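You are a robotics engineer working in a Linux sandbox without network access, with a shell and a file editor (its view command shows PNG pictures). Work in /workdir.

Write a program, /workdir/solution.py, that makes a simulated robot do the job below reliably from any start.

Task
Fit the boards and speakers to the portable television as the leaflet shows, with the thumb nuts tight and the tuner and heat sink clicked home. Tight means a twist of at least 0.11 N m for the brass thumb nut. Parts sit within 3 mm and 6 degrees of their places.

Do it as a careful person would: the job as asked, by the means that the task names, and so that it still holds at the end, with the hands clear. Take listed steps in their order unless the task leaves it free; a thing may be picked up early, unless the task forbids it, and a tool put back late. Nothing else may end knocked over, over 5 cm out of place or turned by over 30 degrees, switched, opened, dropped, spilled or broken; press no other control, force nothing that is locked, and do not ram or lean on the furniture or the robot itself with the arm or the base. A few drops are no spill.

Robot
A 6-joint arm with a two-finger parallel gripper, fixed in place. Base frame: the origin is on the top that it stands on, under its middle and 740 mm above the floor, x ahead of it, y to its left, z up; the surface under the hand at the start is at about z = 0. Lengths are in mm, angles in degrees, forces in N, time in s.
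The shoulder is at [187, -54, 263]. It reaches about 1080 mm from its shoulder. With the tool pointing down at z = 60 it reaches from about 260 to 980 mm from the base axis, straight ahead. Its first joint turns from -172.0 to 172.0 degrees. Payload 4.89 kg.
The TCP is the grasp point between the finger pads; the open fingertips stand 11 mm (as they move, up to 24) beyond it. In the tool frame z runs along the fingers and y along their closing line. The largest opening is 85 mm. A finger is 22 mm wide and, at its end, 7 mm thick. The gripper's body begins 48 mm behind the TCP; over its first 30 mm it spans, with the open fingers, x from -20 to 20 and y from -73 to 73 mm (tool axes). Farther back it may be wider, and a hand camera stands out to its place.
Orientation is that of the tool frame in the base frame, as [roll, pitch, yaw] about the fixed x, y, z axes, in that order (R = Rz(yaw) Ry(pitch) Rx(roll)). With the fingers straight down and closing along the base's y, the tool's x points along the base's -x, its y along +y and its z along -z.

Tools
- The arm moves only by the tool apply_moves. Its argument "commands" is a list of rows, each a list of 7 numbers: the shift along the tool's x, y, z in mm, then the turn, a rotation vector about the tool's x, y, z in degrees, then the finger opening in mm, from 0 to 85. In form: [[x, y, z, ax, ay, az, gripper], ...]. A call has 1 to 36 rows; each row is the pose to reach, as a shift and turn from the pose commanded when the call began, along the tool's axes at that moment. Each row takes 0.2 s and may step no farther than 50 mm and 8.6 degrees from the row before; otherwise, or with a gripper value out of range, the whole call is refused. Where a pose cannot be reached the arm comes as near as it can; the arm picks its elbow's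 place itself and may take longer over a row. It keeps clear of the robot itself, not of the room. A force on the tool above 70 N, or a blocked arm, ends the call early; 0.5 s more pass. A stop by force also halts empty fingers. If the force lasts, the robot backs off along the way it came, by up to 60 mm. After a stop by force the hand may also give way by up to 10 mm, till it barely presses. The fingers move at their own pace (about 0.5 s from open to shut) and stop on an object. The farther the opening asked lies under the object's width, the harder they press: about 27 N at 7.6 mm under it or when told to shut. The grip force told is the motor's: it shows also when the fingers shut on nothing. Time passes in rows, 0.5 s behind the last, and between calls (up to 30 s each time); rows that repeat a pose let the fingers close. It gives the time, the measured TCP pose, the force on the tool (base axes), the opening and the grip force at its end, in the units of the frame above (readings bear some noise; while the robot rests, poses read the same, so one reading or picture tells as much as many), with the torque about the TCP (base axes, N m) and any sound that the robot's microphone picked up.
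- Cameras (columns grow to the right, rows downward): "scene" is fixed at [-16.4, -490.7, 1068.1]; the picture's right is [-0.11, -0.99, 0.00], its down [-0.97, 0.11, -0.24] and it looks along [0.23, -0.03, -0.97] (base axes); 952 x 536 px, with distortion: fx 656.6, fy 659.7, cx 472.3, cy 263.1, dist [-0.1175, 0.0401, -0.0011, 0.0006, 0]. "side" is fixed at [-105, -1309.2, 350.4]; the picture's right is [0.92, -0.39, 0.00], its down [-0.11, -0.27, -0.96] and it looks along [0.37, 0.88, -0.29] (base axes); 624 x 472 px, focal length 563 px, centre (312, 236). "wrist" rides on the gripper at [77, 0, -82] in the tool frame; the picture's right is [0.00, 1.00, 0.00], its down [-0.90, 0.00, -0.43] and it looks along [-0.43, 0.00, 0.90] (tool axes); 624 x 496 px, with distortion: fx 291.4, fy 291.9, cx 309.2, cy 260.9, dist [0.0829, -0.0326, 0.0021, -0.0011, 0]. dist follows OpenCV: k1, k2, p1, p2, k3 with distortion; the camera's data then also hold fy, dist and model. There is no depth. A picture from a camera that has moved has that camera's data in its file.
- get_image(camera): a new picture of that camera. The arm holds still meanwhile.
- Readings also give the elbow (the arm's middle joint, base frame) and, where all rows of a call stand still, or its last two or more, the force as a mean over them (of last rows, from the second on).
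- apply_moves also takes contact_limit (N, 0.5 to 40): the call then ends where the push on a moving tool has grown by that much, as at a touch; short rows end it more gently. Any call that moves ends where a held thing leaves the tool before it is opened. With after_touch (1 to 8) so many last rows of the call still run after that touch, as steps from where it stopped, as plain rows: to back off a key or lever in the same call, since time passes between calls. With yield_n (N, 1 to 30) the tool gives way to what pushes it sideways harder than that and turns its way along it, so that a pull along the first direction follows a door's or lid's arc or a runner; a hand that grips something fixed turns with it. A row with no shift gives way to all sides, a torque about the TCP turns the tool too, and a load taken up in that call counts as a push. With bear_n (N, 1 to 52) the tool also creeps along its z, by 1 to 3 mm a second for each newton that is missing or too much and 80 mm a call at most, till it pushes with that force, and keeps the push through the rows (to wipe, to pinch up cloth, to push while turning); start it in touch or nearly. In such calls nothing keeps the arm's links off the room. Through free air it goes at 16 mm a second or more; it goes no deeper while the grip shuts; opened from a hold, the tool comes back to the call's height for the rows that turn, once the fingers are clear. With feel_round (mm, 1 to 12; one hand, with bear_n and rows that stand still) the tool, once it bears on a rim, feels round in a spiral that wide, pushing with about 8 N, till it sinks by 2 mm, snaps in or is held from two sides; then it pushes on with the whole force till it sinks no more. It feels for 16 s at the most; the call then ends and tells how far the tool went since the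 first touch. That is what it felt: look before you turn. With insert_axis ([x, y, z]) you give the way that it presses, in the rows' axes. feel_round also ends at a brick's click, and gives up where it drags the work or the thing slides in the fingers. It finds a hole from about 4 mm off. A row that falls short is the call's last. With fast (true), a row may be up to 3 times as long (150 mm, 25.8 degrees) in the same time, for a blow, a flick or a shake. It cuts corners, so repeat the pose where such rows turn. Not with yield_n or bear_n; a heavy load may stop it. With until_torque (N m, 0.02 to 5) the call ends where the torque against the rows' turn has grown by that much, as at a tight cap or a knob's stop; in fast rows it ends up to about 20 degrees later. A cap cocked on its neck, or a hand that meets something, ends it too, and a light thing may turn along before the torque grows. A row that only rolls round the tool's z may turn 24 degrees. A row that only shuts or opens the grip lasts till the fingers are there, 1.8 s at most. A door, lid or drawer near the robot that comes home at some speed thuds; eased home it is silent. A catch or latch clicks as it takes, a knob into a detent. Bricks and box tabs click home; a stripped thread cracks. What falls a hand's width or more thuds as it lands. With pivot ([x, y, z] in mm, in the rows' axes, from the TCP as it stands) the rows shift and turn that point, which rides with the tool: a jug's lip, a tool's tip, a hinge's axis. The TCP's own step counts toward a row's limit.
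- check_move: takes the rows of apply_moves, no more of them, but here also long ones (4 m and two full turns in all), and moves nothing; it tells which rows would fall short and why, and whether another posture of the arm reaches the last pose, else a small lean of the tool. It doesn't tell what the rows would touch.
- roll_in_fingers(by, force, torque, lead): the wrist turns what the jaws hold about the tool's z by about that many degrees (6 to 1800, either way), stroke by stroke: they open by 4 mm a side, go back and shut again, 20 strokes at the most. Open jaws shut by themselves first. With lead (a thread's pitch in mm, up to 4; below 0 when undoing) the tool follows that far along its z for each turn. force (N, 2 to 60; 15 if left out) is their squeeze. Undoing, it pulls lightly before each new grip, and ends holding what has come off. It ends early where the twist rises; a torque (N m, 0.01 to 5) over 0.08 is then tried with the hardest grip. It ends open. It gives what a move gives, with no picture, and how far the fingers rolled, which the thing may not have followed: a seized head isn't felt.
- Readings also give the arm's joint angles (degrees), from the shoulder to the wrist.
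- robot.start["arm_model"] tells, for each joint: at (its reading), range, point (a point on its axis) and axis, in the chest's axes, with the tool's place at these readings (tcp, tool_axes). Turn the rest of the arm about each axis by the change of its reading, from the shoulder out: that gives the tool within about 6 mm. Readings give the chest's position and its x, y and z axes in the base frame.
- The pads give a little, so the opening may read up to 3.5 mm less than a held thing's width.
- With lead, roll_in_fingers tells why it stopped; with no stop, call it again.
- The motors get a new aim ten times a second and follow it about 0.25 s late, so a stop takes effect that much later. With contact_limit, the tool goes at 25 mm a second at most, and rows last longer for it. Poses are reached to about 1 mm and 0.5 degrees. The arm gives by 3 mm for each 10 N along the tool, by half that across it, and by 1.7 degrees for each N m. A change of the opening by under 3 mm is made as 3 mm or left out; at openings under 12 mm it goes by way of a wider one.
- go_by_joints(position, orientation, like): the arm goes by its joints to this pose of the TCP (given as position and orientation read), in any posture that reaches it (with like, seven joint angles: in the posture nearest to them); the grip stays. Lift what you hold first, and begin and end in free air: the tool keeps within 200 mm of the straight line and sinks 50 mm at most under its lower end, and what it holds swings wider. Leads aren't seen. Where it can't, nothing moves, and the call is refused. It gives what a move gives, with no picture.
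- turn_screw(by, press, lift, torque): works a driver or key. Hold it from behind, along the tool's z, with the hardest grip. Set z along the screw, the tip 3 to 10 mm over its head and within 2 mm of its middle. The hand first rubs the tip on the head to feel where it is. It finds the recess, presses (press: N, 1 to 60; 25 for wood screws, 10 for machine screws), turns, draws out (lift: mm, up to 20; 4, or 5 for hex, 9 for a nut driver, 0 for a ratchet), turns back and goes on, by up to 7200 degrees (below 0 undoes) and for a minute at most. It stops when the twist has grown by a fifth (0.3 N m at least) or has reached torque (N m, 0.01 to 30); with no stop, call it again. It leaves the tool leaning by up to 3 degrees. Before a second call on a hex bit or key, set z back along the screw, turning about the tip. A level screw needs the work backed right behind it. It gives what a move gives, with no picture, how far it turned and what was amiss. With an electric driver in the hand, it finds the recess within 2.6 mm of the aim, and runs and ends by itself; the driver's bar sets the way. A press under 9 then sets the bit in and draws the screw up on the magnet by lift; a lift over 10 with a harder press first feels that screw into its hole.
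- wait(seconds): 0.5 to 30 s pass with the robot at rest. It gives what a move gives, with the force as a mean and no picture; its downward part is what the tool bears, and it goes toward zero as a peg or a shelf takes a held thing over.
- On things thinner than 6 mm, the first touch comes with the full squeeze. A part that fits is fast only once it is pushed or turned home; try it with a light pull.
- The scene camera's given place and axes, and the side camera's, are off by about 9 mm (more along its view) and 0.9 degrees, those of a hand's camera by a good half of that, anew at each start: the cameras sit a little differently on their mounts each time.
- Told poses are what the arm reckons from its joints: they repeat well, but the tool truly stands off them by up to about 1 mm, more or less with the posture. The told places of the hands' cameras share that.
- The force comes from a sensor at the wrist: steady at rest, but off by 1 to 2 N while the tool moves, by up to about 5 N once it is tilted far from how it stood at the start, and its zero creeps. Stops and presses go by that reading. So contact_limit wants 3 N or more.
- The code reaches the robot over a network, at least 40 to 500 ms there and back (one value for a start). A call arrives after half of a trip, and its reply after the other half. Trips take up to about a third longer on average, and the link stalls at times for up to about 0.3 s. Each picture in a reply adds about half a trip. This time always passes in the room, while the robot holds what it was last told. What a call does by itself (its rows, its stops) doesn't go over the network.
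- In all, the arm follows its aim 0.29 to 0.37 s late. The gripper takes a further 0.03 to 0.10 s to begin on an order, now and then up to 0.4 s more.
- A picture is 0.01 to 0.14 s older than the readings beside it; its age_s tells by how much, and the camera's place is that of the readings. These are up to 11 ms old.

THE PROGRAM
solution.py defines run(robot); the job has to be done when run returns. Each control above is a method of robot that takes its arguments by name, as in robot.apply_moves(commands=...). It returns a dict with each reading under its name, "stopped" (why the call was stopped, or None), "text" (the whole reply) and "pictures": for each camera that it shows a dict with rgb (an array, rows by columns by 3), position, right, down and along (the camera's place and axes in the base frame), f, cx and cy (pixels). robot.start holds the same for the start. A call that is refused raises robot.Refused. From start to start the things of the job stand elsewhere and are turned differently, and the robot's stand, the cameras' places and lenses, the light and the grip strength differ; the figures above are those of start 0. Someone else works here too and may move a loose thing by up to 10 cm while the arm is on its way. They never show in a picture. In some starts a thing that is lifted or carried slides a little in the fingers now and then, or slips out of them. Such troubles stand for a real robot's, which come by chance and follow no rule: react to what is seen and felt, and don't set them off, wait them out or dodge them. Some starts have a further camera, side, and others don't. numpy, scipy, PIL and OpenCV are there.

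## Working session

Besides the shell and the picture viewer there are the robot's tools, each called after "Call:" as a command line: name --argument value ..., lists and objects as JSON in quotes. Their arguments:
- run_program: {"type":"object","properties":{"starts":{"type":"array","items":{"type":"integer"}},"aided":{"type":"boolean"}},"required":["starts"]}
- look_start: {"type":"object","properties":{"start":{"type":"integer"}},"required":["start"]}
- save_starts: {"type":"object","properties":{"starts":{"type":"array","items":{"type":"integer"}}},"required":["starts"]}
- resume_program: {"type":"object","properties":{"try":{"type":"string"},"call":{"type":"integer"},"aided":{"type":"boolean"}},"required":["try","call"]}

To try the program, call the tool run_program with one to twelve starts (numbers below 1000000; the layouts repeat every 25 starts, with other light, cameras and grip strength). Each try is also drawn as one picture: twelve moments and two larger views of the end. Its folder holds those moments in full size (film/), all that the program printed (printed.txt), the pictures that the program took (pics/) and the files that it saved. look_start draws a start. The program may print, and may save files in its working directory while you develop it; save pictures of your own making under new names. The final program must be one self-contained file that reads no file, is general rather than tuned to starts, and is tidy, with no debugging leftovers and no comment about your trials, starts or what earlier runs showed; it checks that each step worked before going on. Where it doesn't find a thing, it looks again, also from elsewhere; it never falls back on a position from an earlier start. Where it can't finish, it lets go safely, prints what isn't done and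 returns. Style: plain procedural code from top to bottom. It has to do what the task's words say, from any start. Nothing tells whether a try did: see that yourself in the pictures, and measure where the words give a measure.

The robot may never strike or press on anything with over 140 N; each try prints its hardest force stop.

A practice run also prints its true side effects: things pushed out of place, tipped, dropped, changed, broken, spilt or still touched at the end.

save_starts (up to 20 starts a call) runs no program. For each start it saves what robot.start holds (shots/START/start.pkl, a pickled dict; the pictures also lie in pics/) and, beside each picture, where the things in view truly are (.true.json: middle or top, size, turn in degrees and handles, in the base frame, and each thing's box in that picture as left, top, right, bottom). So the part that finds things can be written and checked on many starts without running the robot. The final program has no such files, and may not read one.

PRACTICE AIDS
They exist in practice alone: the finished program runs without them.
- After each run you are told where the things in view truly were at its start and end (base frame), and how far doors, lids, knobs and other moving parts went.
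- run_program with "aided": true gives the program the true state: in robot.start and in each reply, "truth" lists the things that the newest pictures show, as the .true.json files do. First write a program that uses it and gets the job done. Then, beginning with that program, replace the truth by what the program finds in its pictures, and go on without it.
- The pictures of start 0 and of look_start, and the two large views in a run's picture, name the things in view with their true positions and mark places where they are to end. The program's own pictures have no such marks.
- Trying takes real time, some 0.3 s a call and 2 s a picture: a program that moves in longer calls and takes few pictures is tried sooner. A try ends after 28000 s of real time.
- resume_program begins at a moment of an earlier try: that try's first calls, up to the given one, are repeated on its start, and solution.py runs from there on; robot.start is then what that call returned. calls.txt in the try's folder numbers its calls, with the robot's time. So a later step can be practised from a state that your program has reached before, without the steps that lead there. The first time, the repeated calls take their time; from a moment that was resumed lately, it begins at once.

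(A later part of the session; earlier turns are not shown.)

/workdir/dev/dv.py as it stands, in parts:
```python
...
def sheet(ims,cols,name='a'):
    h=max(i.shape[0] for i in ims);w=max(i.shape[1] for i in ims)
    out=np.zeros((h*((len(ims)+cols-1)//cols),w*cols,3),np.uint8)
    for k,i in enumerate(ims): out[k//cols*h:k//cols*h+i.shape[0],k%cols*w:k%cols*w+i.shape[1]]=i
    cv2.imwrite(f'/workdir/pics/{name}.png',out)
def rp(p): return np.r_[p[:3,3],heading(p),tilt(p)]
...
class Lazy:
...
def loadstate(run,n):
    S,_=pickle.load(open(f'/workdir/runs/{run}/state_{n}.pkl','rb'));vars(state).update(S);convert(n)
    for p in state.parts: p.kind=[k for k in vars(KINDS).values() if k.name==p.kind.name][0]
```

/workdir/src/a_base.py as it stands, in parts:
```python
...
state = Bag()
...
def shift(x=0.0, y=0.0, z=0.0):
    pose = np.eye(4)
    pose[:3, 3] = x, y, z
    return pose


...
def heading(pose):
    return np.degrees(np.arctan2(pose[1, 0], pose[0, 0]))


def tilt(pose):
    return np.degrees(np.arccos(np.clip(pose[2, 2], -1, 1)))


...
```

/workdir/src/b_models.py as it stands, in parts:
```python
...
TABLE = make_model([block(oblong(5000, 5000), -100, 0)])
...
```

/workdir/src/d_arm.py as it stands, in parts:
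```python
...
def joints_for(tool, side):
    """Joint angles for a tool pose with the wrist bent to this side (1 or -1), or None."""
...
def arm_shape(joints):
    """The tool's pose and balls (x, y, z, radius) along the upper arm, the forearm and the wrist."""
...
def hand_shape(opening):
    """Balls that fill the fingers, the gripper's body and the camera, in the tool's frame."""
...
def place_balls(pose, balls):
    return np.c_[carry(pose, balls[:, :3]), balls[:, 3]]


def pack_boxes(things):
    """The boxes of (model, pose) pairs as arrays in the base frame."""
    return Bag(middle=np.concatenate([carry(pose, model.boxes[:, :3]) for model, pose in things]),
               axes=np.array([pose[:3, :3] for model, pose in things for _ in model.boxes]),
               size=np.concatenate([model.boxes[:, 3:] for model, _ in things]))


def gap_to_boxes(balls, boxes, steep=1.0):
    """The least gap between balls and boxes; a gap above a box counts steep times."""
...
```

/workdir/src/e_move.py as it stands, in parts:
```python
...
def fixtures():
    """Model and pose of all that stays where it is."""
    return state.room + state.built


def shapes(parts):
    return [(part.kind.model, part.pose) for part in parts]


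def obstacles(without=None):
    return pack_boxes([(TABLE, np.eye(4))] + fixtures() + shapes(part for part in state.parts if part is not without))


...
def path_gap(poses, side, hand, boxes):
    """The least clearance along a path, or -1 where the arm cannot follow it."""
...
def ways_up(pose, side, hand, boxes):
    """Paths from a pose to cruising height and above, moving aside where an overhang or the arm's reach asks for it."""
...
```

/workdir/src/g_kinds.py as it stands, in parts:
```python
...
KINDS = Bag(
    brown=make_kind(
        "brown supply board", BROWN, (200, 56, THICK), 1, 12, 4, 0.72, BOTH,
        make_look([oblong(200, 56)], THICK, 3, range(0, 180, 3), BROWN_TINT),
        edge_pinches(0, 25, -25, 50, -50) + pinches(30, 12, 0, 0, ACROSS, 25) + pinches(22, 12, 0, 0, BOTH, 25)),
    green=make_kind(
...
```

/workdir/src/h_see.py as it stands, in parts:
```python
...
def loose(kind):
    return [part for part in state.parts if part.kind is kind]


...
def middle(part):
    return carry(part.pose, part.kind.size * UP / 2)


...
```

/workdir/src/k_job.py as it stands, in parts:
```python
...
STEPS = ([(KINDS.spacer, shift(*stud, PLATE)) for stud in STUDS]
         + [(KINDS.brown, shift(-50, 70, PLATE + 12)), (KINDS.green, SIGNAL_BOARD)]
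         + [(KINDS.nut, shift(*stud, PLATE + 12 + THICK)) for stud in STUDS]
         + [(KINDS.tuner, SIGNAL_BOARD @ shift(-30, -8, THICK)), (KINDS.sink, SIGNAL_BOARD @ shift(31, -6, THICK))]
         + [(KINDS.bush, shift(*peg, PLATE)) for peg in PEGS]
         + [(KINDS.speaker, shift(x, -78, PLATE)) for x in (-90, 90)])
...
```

```bash
cd /workdir/dev && cat > z1.py <<'E'
from dv import *
L=Lazy('024_start335');loadstate('024_start335',10)
print([c for c in L.F if 323<c<350])
ims=[]
for c in [c for c in L.F if 323<c<350]:
    v=L[c];ims.append(np.clip(v.rgb[:,:,::-1],0,255).astype(np.uint8))
sheet(ims,3)
E
python3 z1.py; sed -n '334,366p' ../runs/024_start335/calls.txt | cut -c1-200; sed -n '500,520p' ../runs/024_start336/calls.txt | cut -c1-200; grep -A12 "^\[49[0-9]" ../runs/024_start336/log.txt | head -20 | cut -c1-200
```

```text
[326, 329, 333, 338, 345]
334 1206.1 s apply_moves
335 1206.4 s check_move
336 1212.6 s apply_moves
337 1214.4 s apply_moves
338 1214.5 s get_image
339 1216.3 s apply_moves
340 1218.2 s apply_moves
341 1222.4 s apply_moves
342 1223.6 s apply_moves
343 1225.2 s apply_moves
344 1226.8 s apply_moves
345 1226.9 s get_image
346 1228.7 s apply_moves
347 1230.4 s apply_moves
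348 1234.8 s apply_moves
349 1236.0 s apply_moves
350 1237.6 s apply_moves
351 1239.2 s apply_moves
352 1240.8 s check_move
353 1243.6 s apply_moves
354 1244.0 s check_move
355 1245.4 s apply_moves
356 1245.9 s check_move
357 1247.3 s apply_moves
358 1247.6 s check_move
359 1249.6 s apply_moves
360 1250.1 s check_move
361 1251.5 s apply_moves
362 1251.8 s check_move
363 1253.2 s apply_moves
364 1253.5 s check_move
365 1255.3 s apply_moves
366 1255.6 s check_move
500 1454.9 s roll_in_fingers
501 1456.1 s apply_moves
502 1457.8 s apply_moves
503 1458.2 s get_image
504 1458.9 s check_move
505 1461.1 s apply_moves
506 1461.4 s get_image
507 1462.4 s check_move
508 1465.4 s apply_moves
509 1465.8 s get_image
510 1470.5 s check_move
511 1471.8 s apply_moves
512 1472.3 s get_image
513 1476.2 s check_move
514 1477.5 s apply_moves
515 1478.0 s get_image
516 1481.8 s check_move
517 1483.2 s apply_moves
518 1483.5 s get_image
519 1487.9 s check_move
520 1489.2 s apply_moves
[490 1290] hand [-0.12 -0.24 -0.24 -0.11  0.02 -0.  ] 0.39  18.4
[490 1290] tv [ 0.29  0.07  0.06  0.02  0.04 -0.08] 0.75
[492 1294] creep [ 0.1  -0.23  8.54] [-0.9, -2.5, -0.7] stopped in row 7: the force on None
[497 1304] creep [ 0.25 -0.24  0.02] [-0.5, -0.3, 1.7]  None
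[498 1364] rolled 1010.0 None None -1.88 150.7
[499 1433] rolled 1080.0 None None -5.18 150.2
[500 1433]   ! roll_in_fingers the twist at the wrist rose to the torque asked for None  [ 572. -388.   77.]
[500 1455] rolled 83.0 the twist at the wrist rose to the torque asked for None -5.48 56.9
[503 1458] tv [ 0.6  -0.23 -0.23 -0.   -0.04  0.1 ] 0.74
[503 1458] seat [-0.17  0.13  0.66 -0.21 -0.21 -0.  ] 0.43 0.77
[506 1461] KEPT 8
[506 1461] NOT SEEN brass thumb nut
[509 1465] NOT SEEN brass thumb nut
[512 1472] NOT SEEN brass thumb nut
[515 1478] NOT SEEN brass thumb nut
[518 1483] NOT SEEN brass thumb nut
[521 1489] NOT SEEN brass thumb nut
[524 1495] NOT SEEN brass thumb nut
```

View /workdir/pics/a.png

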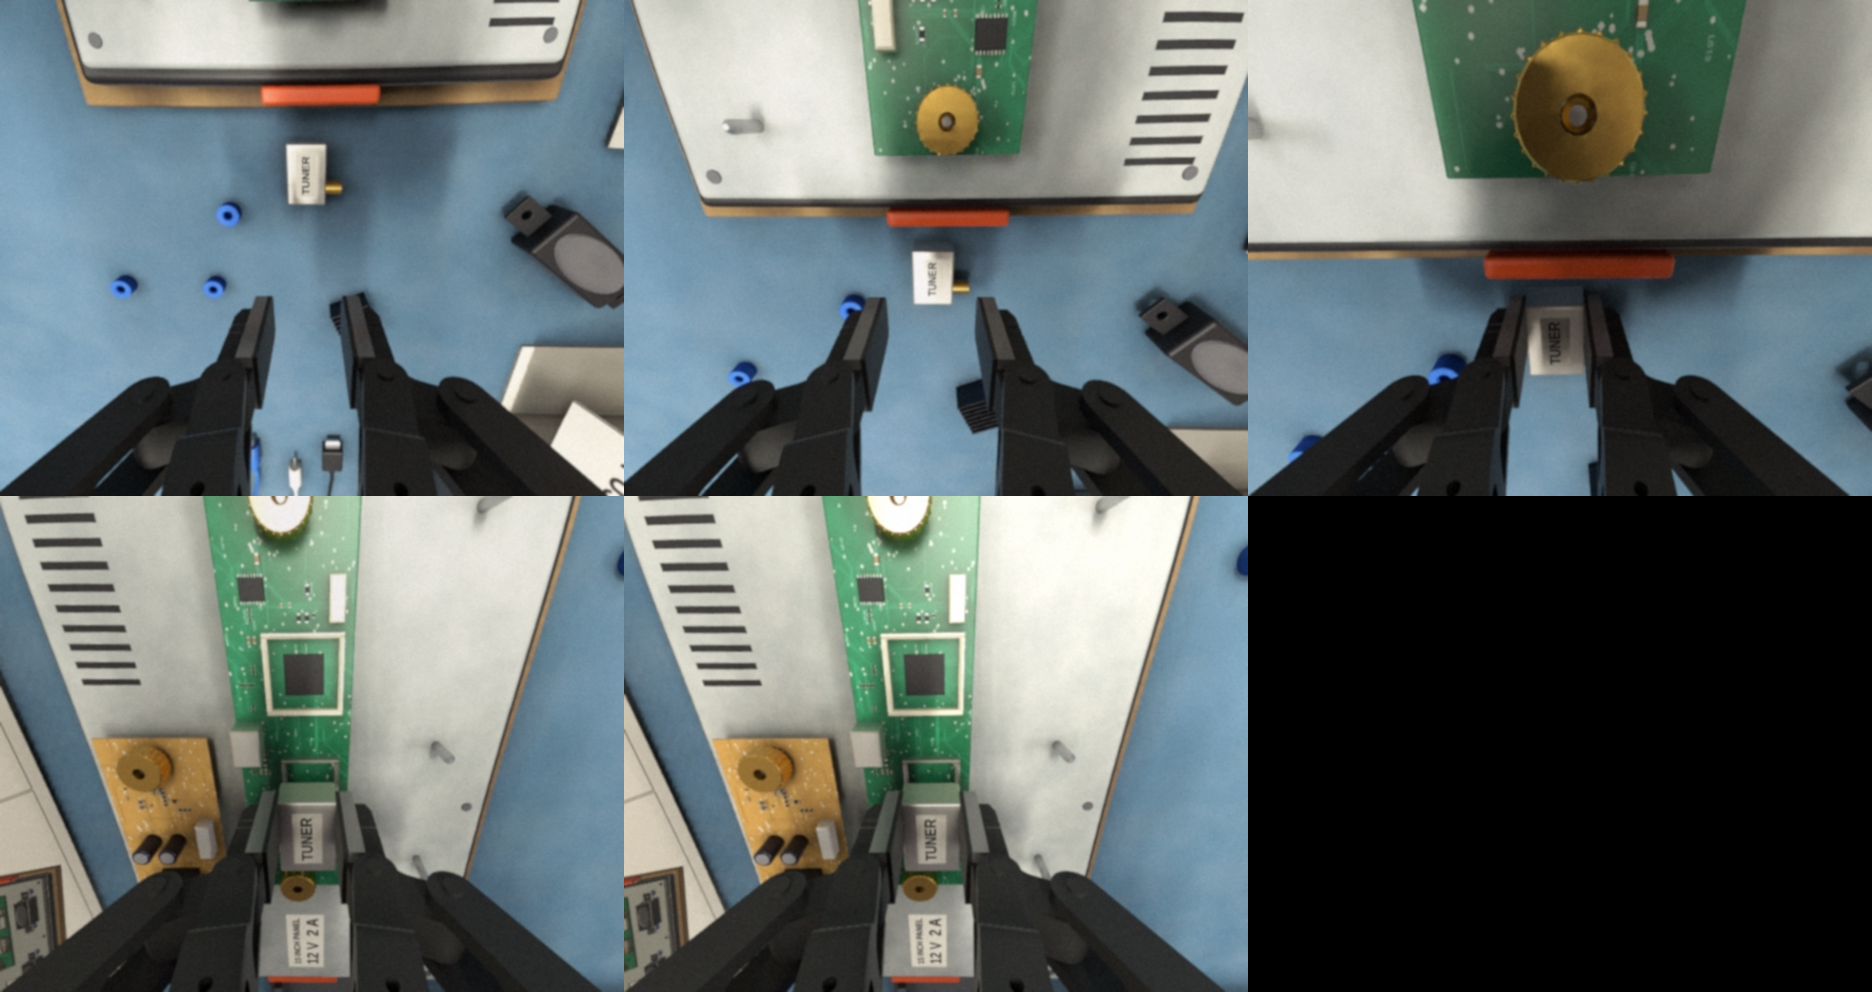

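```bash
cd /workdir && for f in runs/0{17,18,19,20,21,22,23,24}_start*/log.txt; do awk -v f=${f:5:12} '/look (tuner|heat)/{n=$0; sub(/.*grip /,"",n); split(n,a," "); printf "\n%s %s g%s w%s:", f, $4, a[1], a[2]; on=1; h=0; next} /KEPT|look /{on=0} on&&/\] hand/{h=1} on&&h&&/creep/{s=$0; sub(/.*creep /,"",s); sub(/stopped in row/,"row",s); sub(/: the force o[n]?/,"",s); gsub(/ +/," ",s); printf " | %s", s} /CARRY/{on=0}' $f; done | grep "|" | cut -c1-260
```

```text
021_start275 tuner g0.0 w36: | [ 0.87 -0.29 3.06] [0.8, 0.6, 0.9] row 6 None | [ 1.31 -0.07 8.78] [1.1, -0.4, -0.5] row 21 snap
021_start275 heat g5.0 w30: | [ 0.85 -0.16 3.49] [0.1, 0.7, 1.5] row 6 None | [ 1.04 -0.61 9. ] [-0.6, 5.8, 22.3] snap
021_start281 tuner g0.0 w36: | [-0.13 0.25 2.58] [0.7, -0.1, 0.1] row 6 None | [-0.12 0.42 9.9 ] [0.2, -0.7, 0.9] row 20 snap
021_start281 heat g0.0 w30: | [-0.17 -0.18 3.2 ] [0.5, -0.1, -0.2] row 6 None | [-0.05 -0.06 10.7 ] [-0.1, -0.7, 0.8] row 17 snap
021_start287 tuner g31.0 w24: | [ 0.68 -0.25 2.98] [0.1, -1.2, 1.2] row 6 None | [ 1.03 -0.67 9.69] [0.1, -0.5, 1.7] row 21 snap
021_start287 heat g0.0 w30: | [0.55 0.14 3.14] [0.7, -0.2, 0.0] row 5 None | [ 0.78 -0.18 10.61] [0.0, 0.0, 1.4] row 21 snap
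023_start301 tuner g0.0 w36: | [ 0.24 -0.47 3.01] [0.7, 0.0, 0.6] row 6 None | [ 0.17 -0.9 7.5 ] [-5.3, 2.1, 23.0] snap
023_start301 heat g0.0 w30: | [ 0.06 -0.37 3.14] [-0.2, 0.1, 0.8] row 6 None | [ 0.67 -0.25 6.8 ] [-3.9, 2.6, 18.8] None | [ 0.37 -0.35 -0.64] [0.8, 0.3, -0.1] None | [ 0.05 -0.32 -0.08] [-1.1, 0.2, 0.6] None | [-0.35 -0.32 9.42] [0.2, 0.5, 2.5] row 20 snap
023_start304 tuner g0.0 w36: | [ 0.25 -0.06 2.95] [-0.2, 0.0, 0.8] row 6 None | [-0.29 -0.26 7.01] [-2.5, 4.2, 23.1] snap
023_start304 heat g0.0 w30: | [-0.24 0.15 2.77] [0.2, 0.5, 1.0] row 6 None | [-0.31 -0.34 6.5 ] [-1.5, 5.6, 18.6] snap
023_start312 tuner g31.0 w24: | [ 0.07 -0.68 3.71] [-0.4, -0.6, 1.4] row 6 None | [ 0.6 -1.19 10. ] [0.1, -0.7, 2.4] row 21 snap
023_start312 heat g0.0 w30: | [ 0.54 -0.32 3.65] [-0.6, -1.6, 0.7] row 5 None | [ 0.87 -0.49 10.58] [-3.7, 1.3, 24.1] snap
024_start330 tuner g0.0 w36: | [0.09 0.02 5.19] [0.4, -0.7, 0.4] row 6 None | [ 0.41 -0.2 14.5 ] [0.7, -0.2, 0.5] row 17 snap
024_start330 heat g0.0 w30: | [ 0.04 -0.22 5.27] [0.4, -0.3, 1.0] row 7 None | [ 0.32 -0.42 13. ] [0.2, -0.2, -0.9] row 21 snap
024_start333 tuner g0.0 w36: | [ 0.45 -0.04 6.03] [-1.0, 0.3, -0.4] row 6 None | [-0.1 -0.47 13.99] [-0.9, 0.7, 0.4] row 20 snap
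024_start333 heat g0.0 w30: | [ 0.18 -0.13 4.9 ] [0.1, 0.5, 0.8] row 7 None | [ 0.53 0.09 14.6 ] [-0.3, 0.3, -0.2] row 20 snap
024_start334 tuner g0.0 w36: | [ 0.28 -0.06 5.7 ] [0.2, 0.1, 0.2] row 6 None | [0.4 0.13 9.7 ] [0.4, 0.5, 0.8] row 28 snap
024_start334 heat g0.0 w30: | [0.4 0.13 5.46] [0.4, 0.0, -0.5] row 5 None | [ 0.52 -0.29 9.4 ] [-1.8, 7.1, 21.9] snap
024_start335 tuner g15.0 w24: | [0.23 0.85 5.07] [-0.7, 1.4, 0.5] row 6 None | [ 0.02 0.92 15.6 ] [-0.7, 0.7, 1.1] row 18 None | [-0.25 -0.37 -0.74] [-0.7, 0.7, -0.9] None | [-0.42 0.74 6.63] [0.2, 3.1, 0.4] row 5 None | [-0.12 0.92 15.61] [-0.7, 1.3, 2.6] row
024_start335 tuner g44.0 w24: | [-0.42 -0.11 6.96] [-2.8, 1.6, 0.1] row 5 None | [-0.36 -0.75 13.5 ] [-1.3, 2.9, 4.7] row 21 None | [ 0.14 -0.33 -0.55] [-0.5, 2.4, 0.2] None | [-0.76 -0.58 6.25] [-1.6, 1.4, 0.6] row 6 None | [-0.71 -0.38 14.09] [-1.7, 2.6, 4.3
024_start338 tuner g20.5 w36: | [0.56 0.47 5.76] [3.1, 1.1, -1.7] row 6 None | [ 0.55 0.7 11.89] [1.6, -0.2, 1.9] row 23 None | [-0.13 -0.34 -0.38] [0.9, -1.4, -1.9] None | [0.17 0.02 3.9 ] [0.8, -0.8, -1.1] row 6 None | [ 1.04 0.25 13.8 ] [4.0, 0.7, 1.6] row 
024_start338 tuner g10.0 w36: | [ 0.16 -0.11 5.81] [0.4, 0.2, -0.3] row 5 None | [ 0.32 0.03 11.1 ] [-0.1, 0.6, 1.1] row 24 snapawk: fatal: cannot open file `runs/019_start*/log.txt' for reading: No such file or directory
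```

```bash
cd /workdir/dev && cat > z2.py <<'E'
from dv import *
import dv
L=Lazy('024_start338');loadstate('024_start338',11)
ims=[np.clip(L[c].rgb[:,:,::-1],0,255).astype(np.uint8) for c in [c for c in L.F if 416<c<432]]
part=loose(KINDS.sink)[0];print(rp(part.pose),rp(inv(state.tv)@part.pose),rp(state.tv),rp(inv(state.tv)@state.room[5][1]))
for n,(m,p) in enumerate(fixtures()+shapes([q for q in state.parts if q is not part])):
    g=gap_to_boxes(np.array([[*middle(part),0]]),pack_boxes([(m,p)]))
    if g<120: print(n,g)
print([(p.kind.name,p.pose[:2,3].round()) for p in state.parts])
L=Lazy('024_start336');loadstate('024_start336',8)
ims+=[np.clip(L[c].rgb[:,:,::-1],0,255).astype(np.uint8) for c in [c for c in L.F if 508<c<513]]
print([(p.kind.name,p.pose[:2,3].round()) for p in state.parts],state.last_known[:3,3])
sheet(ims,3)
E
python3 z2.py
```

```text
[ 568.47 -749.53    0.     12.05    0.  ] [310.56 250.31   0.   101.92   0.  ] [ 317.43 -439.55    0.    -89.87    0.  ] [  0.5  172.13   3.62   0.03  60.82]
3 54.44594717083703
4 92.38053671961563
5 109.09339017364928
6 98.12152494057335
18 112.60201731500642
[('slim speaker', array([ 396., -753.])), ('blue bush', array([ 204., -817.])), ('blue bush', array([ 171., -765.])), ('blue bush', array([ 122., -720.])), ('heat sink', array([ 568., -750.])), ('blue bush', array([  79., -749.])), ('slim speaker', array([ 578., -132.]))]
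[('blue bush', array([ 493., -110.])), ('slim speaker', array([ 286., -464.])), ('tuner', array([ 375., -421.])), ('brass thumb nut', array([ 304., -558.])), ('blue bush', array([ 377., -246.])), ('blue bush', array([ 373., -212.])), ('blue bush', array([ 293., -211.])), ('brass thumb nut', array([ 202., -301.])), ('heat sink', array([ 223., -374.])), ('slim speaker', array([1013., -427.]))] [ 569.  -116.4   89.1]
```

View /workdir/pics/a.png

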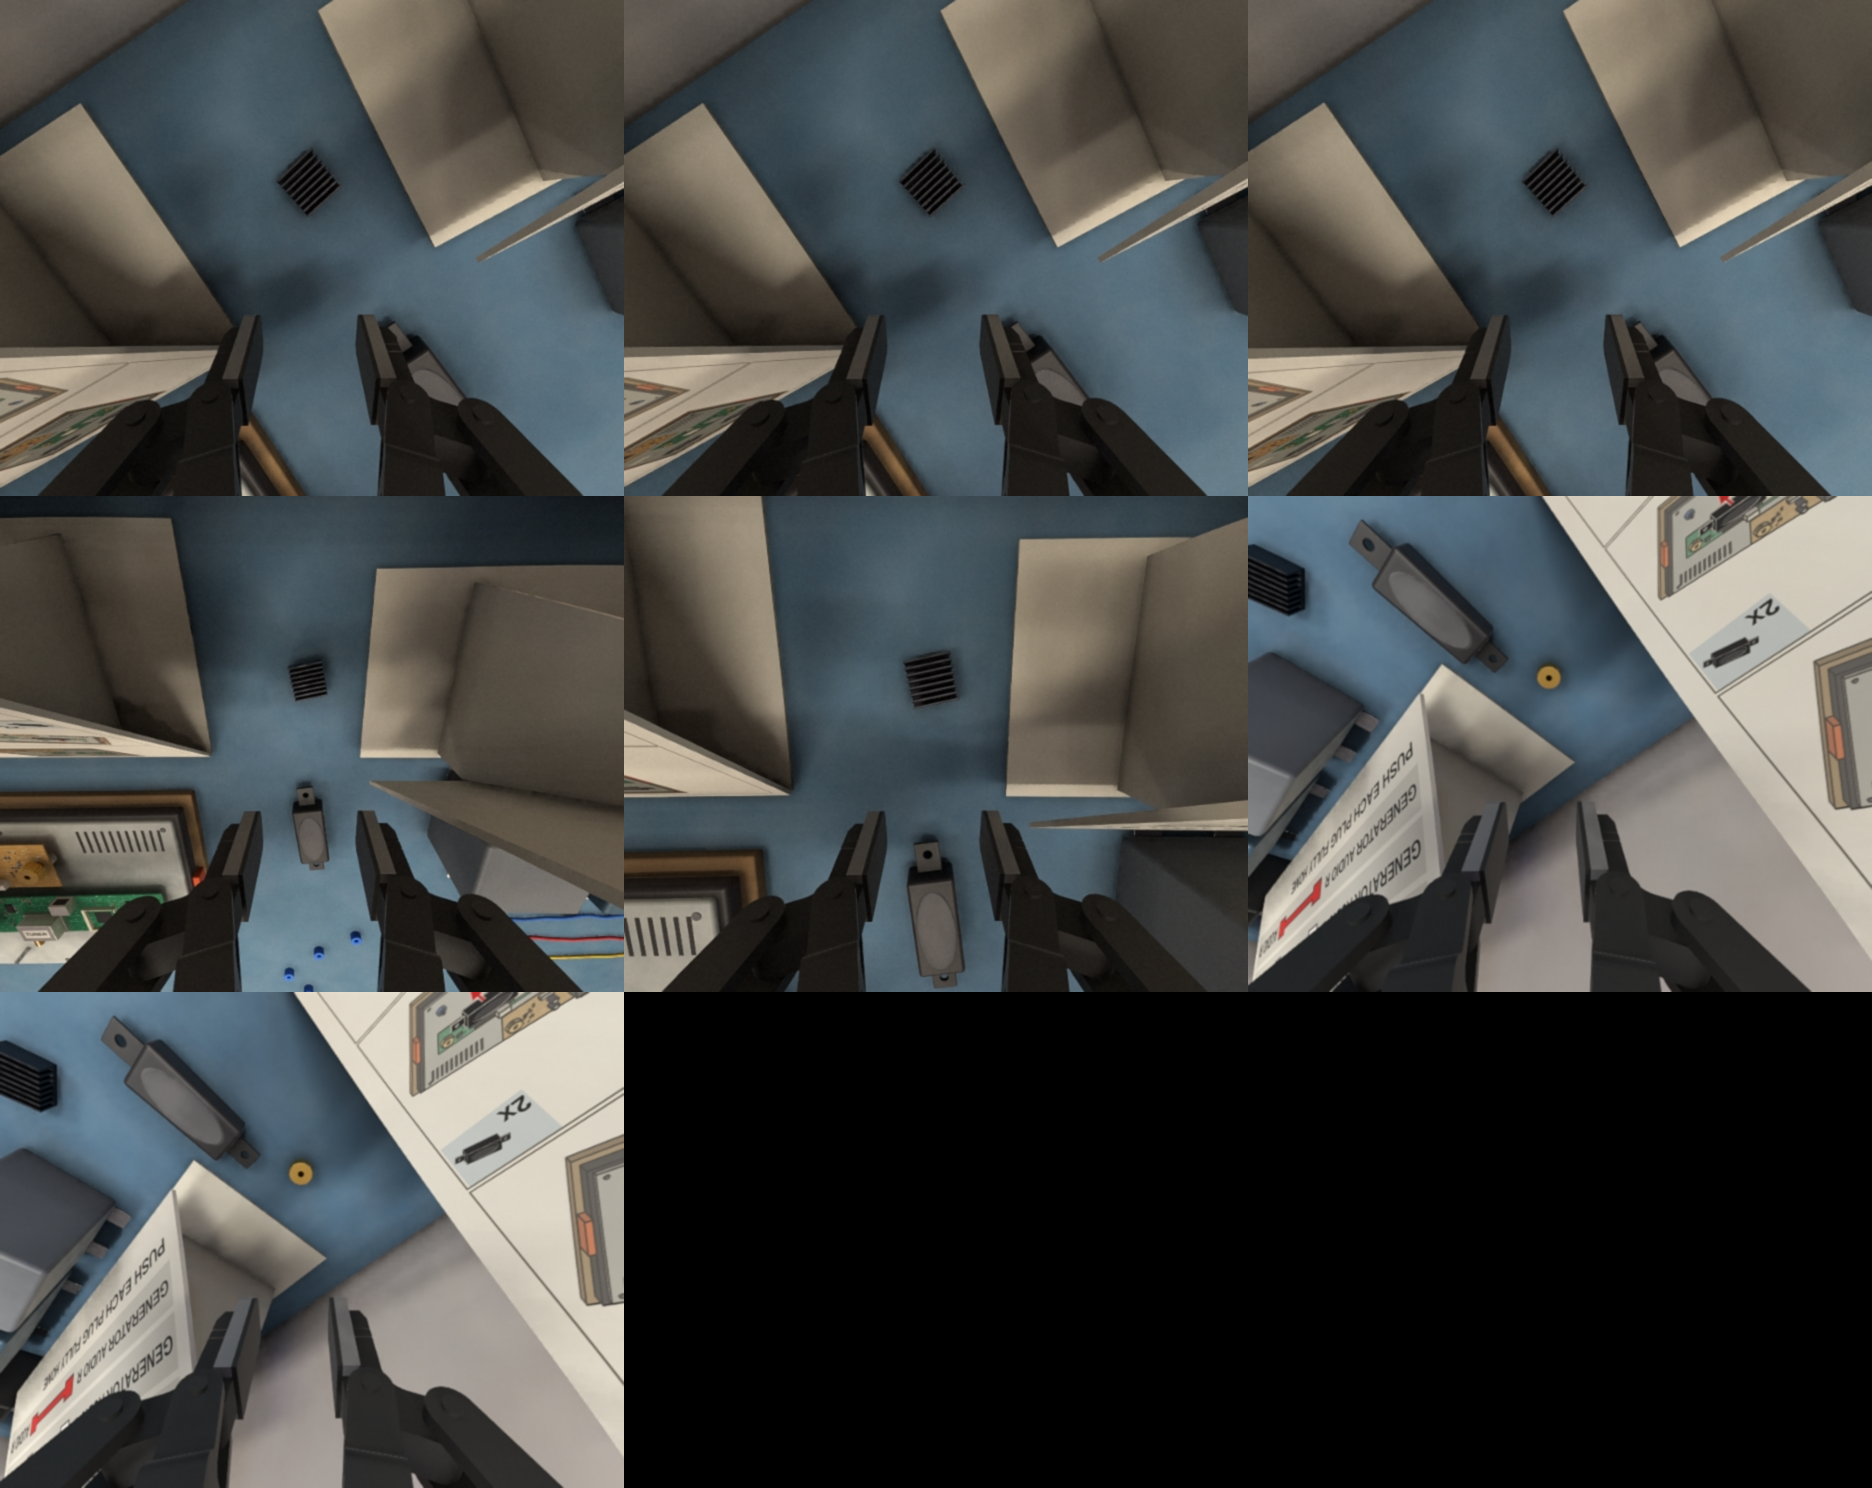

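```bash
cd /workdir && ls shots | tr '\n' ' '; ls shots/13/pics; python3 - <<'E'
import json,glob
for f in sorted(glob.glob('/workdir/shots/13/pics/*.true.json')):
    d=json.load(open(f));print(f,[ (t['name'],t['centre'],t['yaw']) for t in d['things'] if t['name'] not in('white spacer','blue bush','brass thumb nut')])
E
grep -l "truth(" dev/*.py; cat dev/v1.py | head -40; cat dev/fake.py | head -60
```

```text
0 1 10 11 12 13 14 15 16 17 18 19 2 20 21 22 23 24 3 4 5 6 7 8 9 000_scene.json
000_scene.png
000_scene.true.json
000_side.json
000_side.png
000_side.true.json
000_wrist.json
000_wrist.png
000_wrist.true.json
/workdir/shots/13/pics/000_scene.true.json [('slim speaker', [578.0, -133.0, 12.0], -66.0), ('slim speaker', [396.0, -754.0, 12.0], 7.0), ('brown supply board', [282.0, -180.0, 28.0], 0.0), ('green signal board', [326.0, -18.0, 16.0], -15.0)]
/workdir/shots/13/pics/000_side.true.json [('slim speaker', [578.0, -133.0, 12.0], -66.0), ('slim speaker', [396.0, -754.0, 12.0], 7.0), ('brown supply board', [282.0, -180.0, 28.0], 0.0), ('green signal board', [326.0, -18.0, 16.0], -15.0)]
/workdir/shots/13/pics/000_wrist.true.json [('slim speaker', [578.0, -133.0, 12.0], -66.0), ('slim speaker', [396.0, -754.0, 12.0], 7.0), ('brown supply board', [282.0, -180.0, 28.0], 0.0), ('green signal board', [326.0, -18.0, 16.0], -15.0)]
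dev/dv.py
dev/u3.py
dev/u5.py
dev/u7.py
dev/u9.py
dev/v2.py
from dv import *
for run,n,kind,goalk in (('017_start202',7,'nut',7),('017_start200',0,'spacer',0),('017_start214',1,'spacer',1)):
    d=f'/workdir/runs/{run}'
    import glob
    n=max(int(f.split('_')[-1][:-4]) for f in glob.glob(d+'/state_*.pkl'))
    S,_=pickle.load(open(d+f'/state_{n}.pkl','rb'));vars(state).update(S)
    for p in state.parts: p.kind=[k for k in vars(KINDS).values() if k.name==p.kind.name][0]
    V,_=pickle.load(open(d+'/views.pkl','rb'));tool=V[-1]['tool']
    kind=STEPS[n][0];goal=state.tv@STEPS[n][1]
    part=min(loose(kind),key=lambda p:apart(p.pose,tool))
    print(run,n,rp(tool),rp(part.pose),joints_for(tool,1),joints_for(tool,-1))
    state.joints=joints_for(tool,1)
    plan=make_plan(part,goal);print(plan.pick.joints,plan.place.joints)
    forget(part)
    pose=shift(*tool[:2,3]);grip=inv(pose)@tool
    hand=np.r_[hand_shape(V[-1]['opening']),hand_shape(plan.grip.width-9),load_shape(kind.model,grip)]
    boxes=obstacles()
    print('ups',len(ways_up(tool,1,hand,boxes)), [round(path_gap([shift(0,0,z)@tool],1,hand,boxes),1) for z in (0,10,20,40,80)])
    g=shift(0,0,kind.entry+HOVER)@goal@kind.spins[plan.place.number]@grip
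    print('downs',len(ways_up(g,1,hand,boxes)),joints_for(g,1))
    r=find_route(tool,g,1,hand,boxes)
    if r:
        for p in r: print(rp(p),joints_for(p,1))
# kinematic stand-in for offline checks of the planner
class Fake:
    class Refused(Exception): pass
    def __init__(s,start):
        s.start=start;s.T=shift(*start['position']);s.T[:3,:3]=Rotation.from_euler('xyz',start['orientation'],degrees=True).as_matrix();s.T0=s.T.copy();s.side=1;s.t=0;s.g=85;s.flips=0
    def reply(s):
        q=joints_for(s.T,s.side);assert q is not None,'unreachable'
        return dict(position=list(s.T[:3,3]),orientation=list(Rotation.from_matrix(s.T[:3,:3]).as_euler('xyz',degrees=True)),t=s.t,stopped=None,text='',contact_force=[0,0,0],ft_torque=[0,0,0],opening=s.g,finger_force=0,**{'joint angles':list(np.insert(q,2,0))})
    def apply_moves(s,commands,**k):
        assert len(commands)<=36;last=np.eye(4)
        for r in commands:
            p=to_pose(r);d=to_row(inv(last)@p);assert norm(d[:3])<=50 and (norm(d[3:])<=8.6 or norm(d[:5])<.01 and abs(d[5])<24.01),d;last=p
        s.T=s.T@last;s.t+=.2*len(commands)+.7;s.g=commands[-1][6];return s.reply()
    def check_move(s,commands): return {'would fall short':[],'text':''}
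    def go_by_joints(s,position,orientation,like):
        s.T=shift(*position);s.T[:3,:3]=Rotation.from_euler('xyz',orientation,degrees=True).as_matrix();s.side=int(np.sign(like[5]));s.t+=10;s.flips+=1;return s.reply()
    def get_image(s,camera):
        c=dict(s.start['pictures']['wrist']);E=s.T@inv(s.T0)@camera_pose(c);c['right'],c['down'],c['along'],c['position']=E[:3].T;return {'pictures':{'wrist':c}}
```

```bash
cd /workdir/dev && cat > z3.py <<'E'
from dv import *
seen={}
for f in sorted(glob.glob('/workdir/runs/*/state_0.pkl')):
    run=f.split('/')[-2];seen[int(run.split('start')[1])%25]=run
im=np.full((760,1300,3),255,np.uint8);P=lambda x,y:(int(650+x),int(420-y))
col={'white spacer':(150,150,150),'blue bush':(255,0,0),'brass thumb nut':(0,170,220),'tuner':(0,0,255),'heat sink':(0,0,0),'slim speaker':(200,0,200),'brown supply board':(20,70,140),'green signal board':(0,160,0)}
for lay,run in sorted(seen.items()):
    try: loadstate(run,0)
    except Exception as e: print(run,e);continue
    print(lay,run,rp(state.tv)[[0,1,3]].round(),rp(inv(state.tv)@state.room[5][1])[[0,1]].round(),round(heading(inv(state.tv)@state.room[5][1])),len(state.parts),[(p.kind.name[:5],*(inv(state.tv)@p.pose)[:2,3].round().astype(int).tolist()) for p in state.parts if (inv(state.tv)@p.pose)[1,3]>170])
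    for p in state.parts:
        q=(inv(state.tv)@p.pose)[:2,3];cv2.circle(im,P(*q),5,col[p.kind.name],-1)
    q=inv(state.tv)[:2,3];cv2.drawMarker(im,P(*q),(0,0,0))
cv2.rectangle(im,P(-185,129),P(185,-129),(0,0,0));cv2.rectangle(im,P(365,332),P(785,172),(0,0,0));cv2.rectangle(im,P(-210,332),P(210,172),(0,0,0));cv2.rectangle(im,P(447,142),P(737,52),(0,0,0))
cv2.imwrite('/workdir/pics/a.png',im)
E
python3 z3.py
```

```text
0 021_start275 [ 268. -440.  -90.] [ 24. 145.] 0 18 []
1 023_start301 [500. -52. -45.] [-20. 159.] 3 18 [('slim ', -357, 177), ('brass', 267, 224)]
2 018_start227 [ 317. -390.  -90.] [  8. 164.] 2 18 [('slim ', 290, 178)]
3 018_start228 [ 316. -390.  -90.] [  1. 172.] 0 18 [('brass', 293, 209)]
4 023_start304 [ 267. -290.  -90.] [ -0. 172.] 0 18 []
5 024_start330 [ 267. -289.  -90.] [-10. 151.] 2 18 []
6 021_start281 [ 317. -390.  -90.] [  6. 161.] 1 18 [('brass', 304, 192)]
7 018_start232 [ 317. -389.  -90.] [ -9. 161.] 3 18 [('slim ', -354, 204), ('heat ', 321, 251), ('brass', 232, 222)]
8 024_start333 [ 267. -440.  -90.] [ -3. 173.] 0 18 [('slim ', 282, 195)]
9 024_start334 [ 318. -440.  -90.] [-53. 161.] 1 18 [('slim ', -412, 192), ('tuner', 238, 247)]
10 024_start335 [ 317. -440.  -89.] [  0. 172.] 0 18 [('slim ', 281, 170)]
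11 024_start336 [ 610. -317. -180.] [ 20. 155.] -2 18 [('brass', 306, 241), ('brass', 267, 181)]
12 023_start312 [ 711. -317. -180.] [  2. 173.] 0 18 [('tuner', 325, 190), ('brass', 273, 181)]
13 024_start338 [ 317. -440.  -90.] [  0. 172.] 0 18 [('slim ', -308, 261), ('heat ', 310, 250)]
14 017_start214 [359.  90. -45.] [ -2. 172.] 0 18 [('slim ', -333, 262), ('brass', 312, 236), ('brass', 258, 259)]
```

View /workdir/pics/a.png

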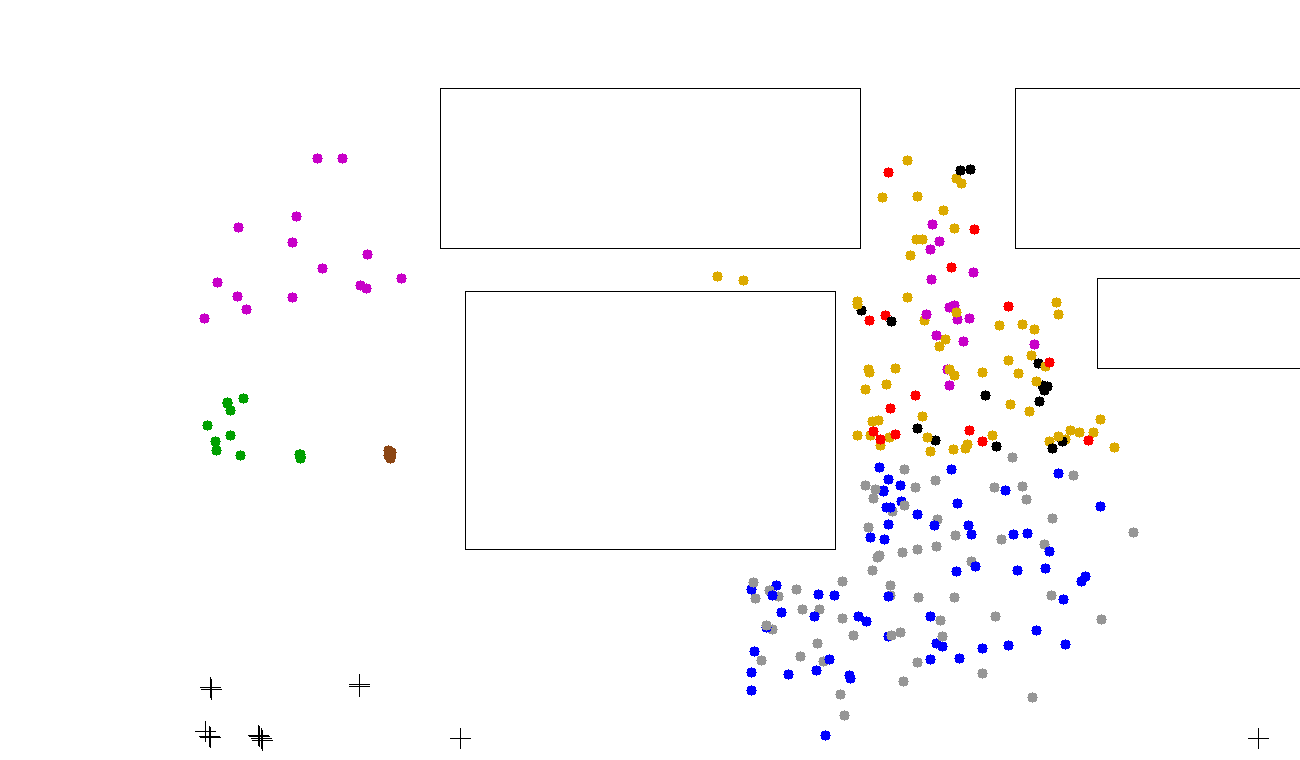

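```bash
cd /workdir/dev && cat > z4.py <<'E'
from dv import *
import dv,time
loadstate('024_start338',11)
part=loose(KINDS.sink)[0];goal=state.tv@STEPS[11][1];boxes=obstacles(part)
for grip in KINDS.sink.grips[:60]:
    hand=np.r_[hand_shape(grip.opening),hand_shape(grip.width+2)]
    for spin,side in product(part.kind.spins,(1,-1)):
        tool=part.pose@spin@grip.pose;j=joints_for(tool,side)
        if j is None: continue
        g=[path_gap([tool@shift(0,0,-a)],side,hand,boxes) for a in (0,15,25,40,55)]
        if g[0]>0: print(grip.cost,grip.opening,round(180-tilt(tool)),round(heading(inv(state.tv)@tool)),side,np.round(g,1),len(ways_up(tool,side,hand,boxes)),len(ways_up(tool@shift(0,0,-25),side,hand,boxes)))
E
python3 z4.py | head -60
```

```text
(no output)
```

```bash
cd /workdir/dev && cat > z4.py <<'E'
from dv import *
import dv,time
loadstate('024_start338',11)
part=loose(KINDS.sink)[0];goal=state.tv@STEPS[11][1];boxes=obstacles(part)
things=[(TABLE,np.eye(4))]+fixtures()
def why(j,hand):
    tool,upper,fore,wrist=arm_shape(j);out=[]
    for nm,b,st in (('hand',place_balls(tool,hand),3),('fore',fore,1),('wrist',wrist,1)):
        g=[(gap_to_boxes(b,pack_boxes([t]),st),k) for k,t in enumerate(things) if not(nm=='hand' and k==0)];m=min(g)
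        kk=np.argmin([gap_to_boxes(b[i:i+1],pack_boxes([things[m[1]]]),st) for i in range(len(b))])
        out.append(f'{nm} {m[0]:.0f} ({m[1]},{(hand[kk][:3].round() if nm=="hand" else kk)})')
    return out
for grip in KINDS.sink.grips[:22]:
    hand=np.r_[hand_shape(grip.opening),hand_shape(grip.width+2)]
    for spin,side in product(part.kind.spins,(1,-1)):
        tool=part.pose@spin@grip.pose;j=joints_for(tool,side)
        if j is None or grip.opening<40: continue
        print(grip.cost,grip.opening,round(180-tilt(tool)),round(heading(inv(state.tv)@tool)),side,j.round(),*why(j,hand))
E
python3 z4.py | head -60
```

```text
0.0 44 0 12 1 [ -64.   77.   26.  103.   90. -166.] hand -21 (5,[  55.    0. -122.]) fore 141 (5,11) wrist 14 (5,7)
0.0 44 0 -168 1 [-64.  77.  26. 103.  90.  14.] hand -8 (6,[  82.    0. -100.]) fore 141 (5,11) wrist 14 (5,7)
5.0 44 0 -78 1 [-64.  77.  26. 103.  90. -76.] hand 12 (5,[   0.    0. -105.]) fore 141 (5,11) wrist 14 (5,7)
5.0 44 0 102 1 [-64.  77.  26. 103.  90. 104.] hand 12 (5,[   0.    0. -105.]) fore 141 (5,11) wrist 14 (5,7)
10.0 44 12 -168 1 [-64.  69.  46. 127.  93.  14.] hand -25 (6,[  82.    0. -100.]) fore 160 (6,11) wrist 21 (6,10)
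10.0 44 12 12 1 [ -64.   69.   46.  127.   93. -166.] hand -25 (5,[  82.    0. -100.]) fore 160 (6,11) wrist 21 (6,10)
15.0 44 12 -78 1 [-67.  73.  35. 110.  78. -79.] hand 8 (5,[   0.    0. -105.]) fore 176 (5,11) wrist 7 (5,10)
15.0 44 12 102 1 [-67.  73.  35. 110.  78. 101.] hand 8 (5,[   0.    0. -105.]) fore 176 (5,11) wrist 7 (5,10)
16.0 44 24 -168 1 [-63.  65.  59. 148.  96.  14.] hand -26 (6,[  82.    0. -100.]) fore 121 (17,11) wrist 4 (6,10)
16.0 44 24 12 1 [ -63.   65.   59.  148.   96. -166.] hand -12 (6,[ -48.    0. -105.]) fore 121 (17,11) wrist 4 (6,10)
20.5 44 33 -168 1 [-62.  65.  66. 163.  99.  14.] hand -27 (6,[   0.    0. -145.]) fore 86 (17,11) wrist 2 (6,10)
20.5 44 33 12 1 [ -62.   65.   66.  163.   99. -166.] hand -27 (6,[   0.    0. -145.]) fore 86 (17,11) wrist 2 (6,10)
21.0 44 24 -78 1 [-71.  71.  42. 116.  66. -82.] hand -15 (5,[  0. -57. -80.]) fore 173 (17,10) wrist 26 (5,10)
21.0 44 24 102 1 [-71.  71.  42. 116.  66.  98.] hand -15 (5,[  0.  57. -80.]) fore 173 (17,10) wrist 26 (5,10)
23.5 44 39 -168 1 [-61.  66.  69. 173. 100.  13.] hand -40 (6,[   0.    0. -145.]) fore 62 (17,11) wrist -0 (6,10)
23.5 44 39 12 1 [ -61.   66.   69.  173.  100. -167.] hand -40 (6,[   0.    0. -145.]) fore 62 (17,11) wrist -0 (6,10)
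```

```bash
cd /workdir && grep -l -E "LEANT|leant" runs/*/log.txt runs/*/printed.txt 2>/dev/null; grep -B2 -A2 -E "LEANT|leant" runs/*/log.txt | cut -c1-260 | head -30; for b in bak/*; do echo $b; grep -A6 "^def clearance" $b/d_arm.py | tail -3; done; ls runs/024_start338 runs/024_start338/film
```

```text
runs/022_start287/printed.txt
bak/src_0216
    own = min(gap_between(hand, np.r_[upper, fore]), gap_between(wrist, upper)) - 28
    return own if own < 0 else min(gap_to_boxes(hand, boxes, steep), gap_to_boxes(np.r_[fore - [0, 0, 0, 10], wrist + [0, 0, 0, 12]], boxes))

bak/src_0410
    own = min(gap_between(hand, np.r_[upper, fore]), gap_between(wrist, upper)) - 28
    return own if own < 0 else min(gap_to_boxes(hand, boxes, steep), gap_to_boxes(np.r_[fore, wrist + [0, 0, 0, 12]], boxes))

bak/src_0545
    own = min(gap_between(hand, np.r_[upper, fore]), gap_between(wrist, upper)) - 28
    return own if own < 0 else min(gap_to_boxes(hand, boxes, steep), gap_to_boxes(np.r_[fore, wrist + [0, 0, 0, 12]], boxes))

bak/src_0710
    own = min(gap_between(hand, np.r_[upper, fore]), gap_between(wrist, upper)) - 28
    arm = np.r_[fore + [0, 0, 0, 25], wrist + [0, 0, 0, 15]]
    return own if own < 0 else min(gap_to_boxes(hand, boxes, steep), gap_to_boxes(arm, boxes))
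runs/024_start338:
calls.txt
film
film.png
log.txt
pics
printed.txt
solution.py
state_0.pkl
state_1.pkl
state_10.pkl
state_11.pkl
state_2.pkl
state_3.pkl
state_4.pkl
state_5.pkl
state_6.pkl
state_7.pkl
state_8.pkl
state_9.pkl
truth.pkl
views.pkl

runs/024_start338/film:
00_0s.png
01_42s.png
02_72s.png
03_112s.png
04_165s.png
05_237s.png
06_301s.png
07_424s.png
08_774s.png
09_1145s.png
10_1272s.png
11_1431s.png
```

```bash
cd /workdir && cat runs/022_start287/printed.txt | cut -c1-900 | head -20; grep -n -E "NO WAY|CARRY" runs/021_start287/log.txt | cut -c1-250 | head; grep -h "  ! " runs/02[0-4]_*/log.txt | grep -v -E "snap|twist|left the tool|thud" | cut -c1-220 | head; cat dev/x9.py | head -40; cat dev/overlay.py | head -30
```

```text
[ -28.    83.2   32.5  160.6  109.1 -161.9]
every row is in reach
t: 1362.0
position: [991.4, -441.8, 43.4]
orientation: [-179.7, -48.6, -54.2]
contact_force: [0.8, 0.8, -0.4]
ft_torque: [-0.1, 0.01, -0.09]
opening: 85.3
finger_force: 0.1
joint angles: [-28.5, 90.5, 0.0, 18.6, 154.8, 108.7, -162.4]
elbow: [437.1, -197.0, 259.9]
joints allow a turn about the tool's z of: [330.0, -10.0]
the forearm leant on something, up to 41 N
chest position: [-0.3, 0.1, 263.0]
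chest axes: [[1.0, 0.0, 0.001], [0.0, 1.0, -0.0005], [-0.001, 0.0005, 1.0]]
hardest press of base, trunk or arm so far: 41 N
[ -28.7   93.5   12.5  152.1  108.5 -162.5] t: 1363.9
position: [996.2, -446.9, 44.4]
orientation: [-179.4, -49.0, -54.4]
contact_force: [0.9, 0.9, -0.2]
[120 184]   ! apply_moves stopped in row 3: it sank and bears again, or is held from two sides; the commanded pose is now the measured one None [ 264. -578.   60.]
[558 1584]   ! apply_moves stopped in row 3: it sank and bears again, or is held from two sides; the commanded pose is now the measured one None [ 190. -400.   58.]
[228 573]   ! roll_in_fingers the force on the tool passed its limit at 70 N (the readings are from after the stop); the commanded pose is now the measured one None [453.  96.  85.]
[229 574]   ! roll_in_fingers the grip shut on nothing None [453.  96.  85.]
[230 576]   ! roll_in_fingers the jaws are shut, and hold nothing None [453.  96.  85.]
[242 601]   ! roll_in_fingers the jaws are shut, and hold nothing None [452.  96.  86.]
[243 604]   ! roll_in_fingers the jaws are shut, and hold nothing None [452.  96.  86.]
[244 606]   ! roll_in_fingers the jaws are shut, and hold nothing None [452.  96.  86.]
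[256 631]   ! roll_in_fingers the jaws are shut, and hold nothing None [452.  96.  86.]
[257 634]   ! roll_in_fingers the jaws are shut, and hold nothing None [452.  96.  86.]
from dv import *
L=Lazy('023_start312');convert(17);kind=KINDS.speaker
a,b=L[540],L[544]
p=fit(kind.model,shift(431.8,-418.2)@turn(z=176.3),[a],[1,1,0,0,0,1])[0];rel=inv(a.tool)@p
q=b.tool@rel;frame=b.tool@shift(0,0,18)
res=[]
for dx,dz,ry in product(range(-12,13,3),range(-3,13,3),range(-12,13,6)):
    g=frame@shift(dx,0,dz)@turn(y=ry)@inv(frame)@q;res.append((match(kind.plain,g,[b]),dx,dz,ry,g))
res.sort(key=lambda r:-r[0])
for r in res[:5]:
    f,s=fit(kind.model,r[4],[b],[2,.4,2,.5,4,.5],frame=frame);print(r[:4],to_row(inv(frame)@f@inv(q)@frame),s,match(kind.plain,f,[b]))
f,s=fit(kind.model,res[0][4],[b],[2,.4,2,.5,4,.5],frame=frame)
sheet([show(a,[(kind.model,p)],size=520,gain=1.5),show(b,[(kind.model,q)],size=520,gain=1.5),show(b,[(kind.model,f)],size=520,gain=1.5)],3)
import sys; sys.path.insert(0,'/workdir/dev')
from meas import *
import json,glob
def tvpose(i):
    th=[t for f in glob.glob(f'/workdir/shots/{i}/pics/*.true.json') for t in json.load(open(f))['things'] if 'brown' in t['name']][0]
    c,yaw=np.array(th['centre'][:2]),th['yaw']
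    if i==21: c,yaw=np.array([282.,-130]),0
    R=Rot.from_euler('z',yaw,degrees=True).as_matrix()
    return np.r_[c,0]+R@[36,-260,0],R@Rot.from_euler('z',-90,degrees=True).as_matrix()
def box(lo,hi):
    c=np.array([[x,y,z] for x in (lo[0],hi[0]) for y in (lo[1],hi[1]) for z in (lo[2],hi[2])],float)
    return [(c[a],c[b]) for a in range(8) for b in range(a) if bin(a^b).count('1')==1]
def poly(*p): p=np.array(p,float);return [(p[k],p[k-1]) for k in range(len(p))]
def draw(im,c,segs,col):
    for a,b in segs:
        u=project(c,np.linspace(a,b,20))
        for k in range(19):
            if u[k,0]!=-99 and u[k+1,0]!=-99: cv2.line(im,tuple(np.round(u[k]).astype(int)),tuple(np.round(u[k+1]).astype(int)),col,1)
station=poly((-188,148,0),(232,148,0),(232,296,264),(-188,296,264))+poly((365,170,59),(365,310,322),(785,310,322),(785,170,59))+box((-170,-112,12),(170,112,34))+box((450,55,0),(540,135,85))+box((-388,-98,0),(-217,30,16))
plate=box((-125,-228,75),(158,120,100.5))
if __name__=='__main__':
    ims=[]
    for i in map(int,sys.argv[1:]):
        c=pickle.load(open(f'/workdir/shots/{i}/start.pkl','rb'))['pictures']['scene'];im=np.ascontiguousarray(c['rgb'][:,:,::-1])
        o,R=tvpose(i)
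        draw(im,c,[(o+R@a,o+R@b) for a,b in station],(0,0,255));draw(im,c,plate,(0,255,0));ims.append(im)
    cv2.imwrite('/workdir/pics/a.png',np.vstack([np.hstack(ims[k:k+2]) for k in range(0,len(ims),2)]))
```

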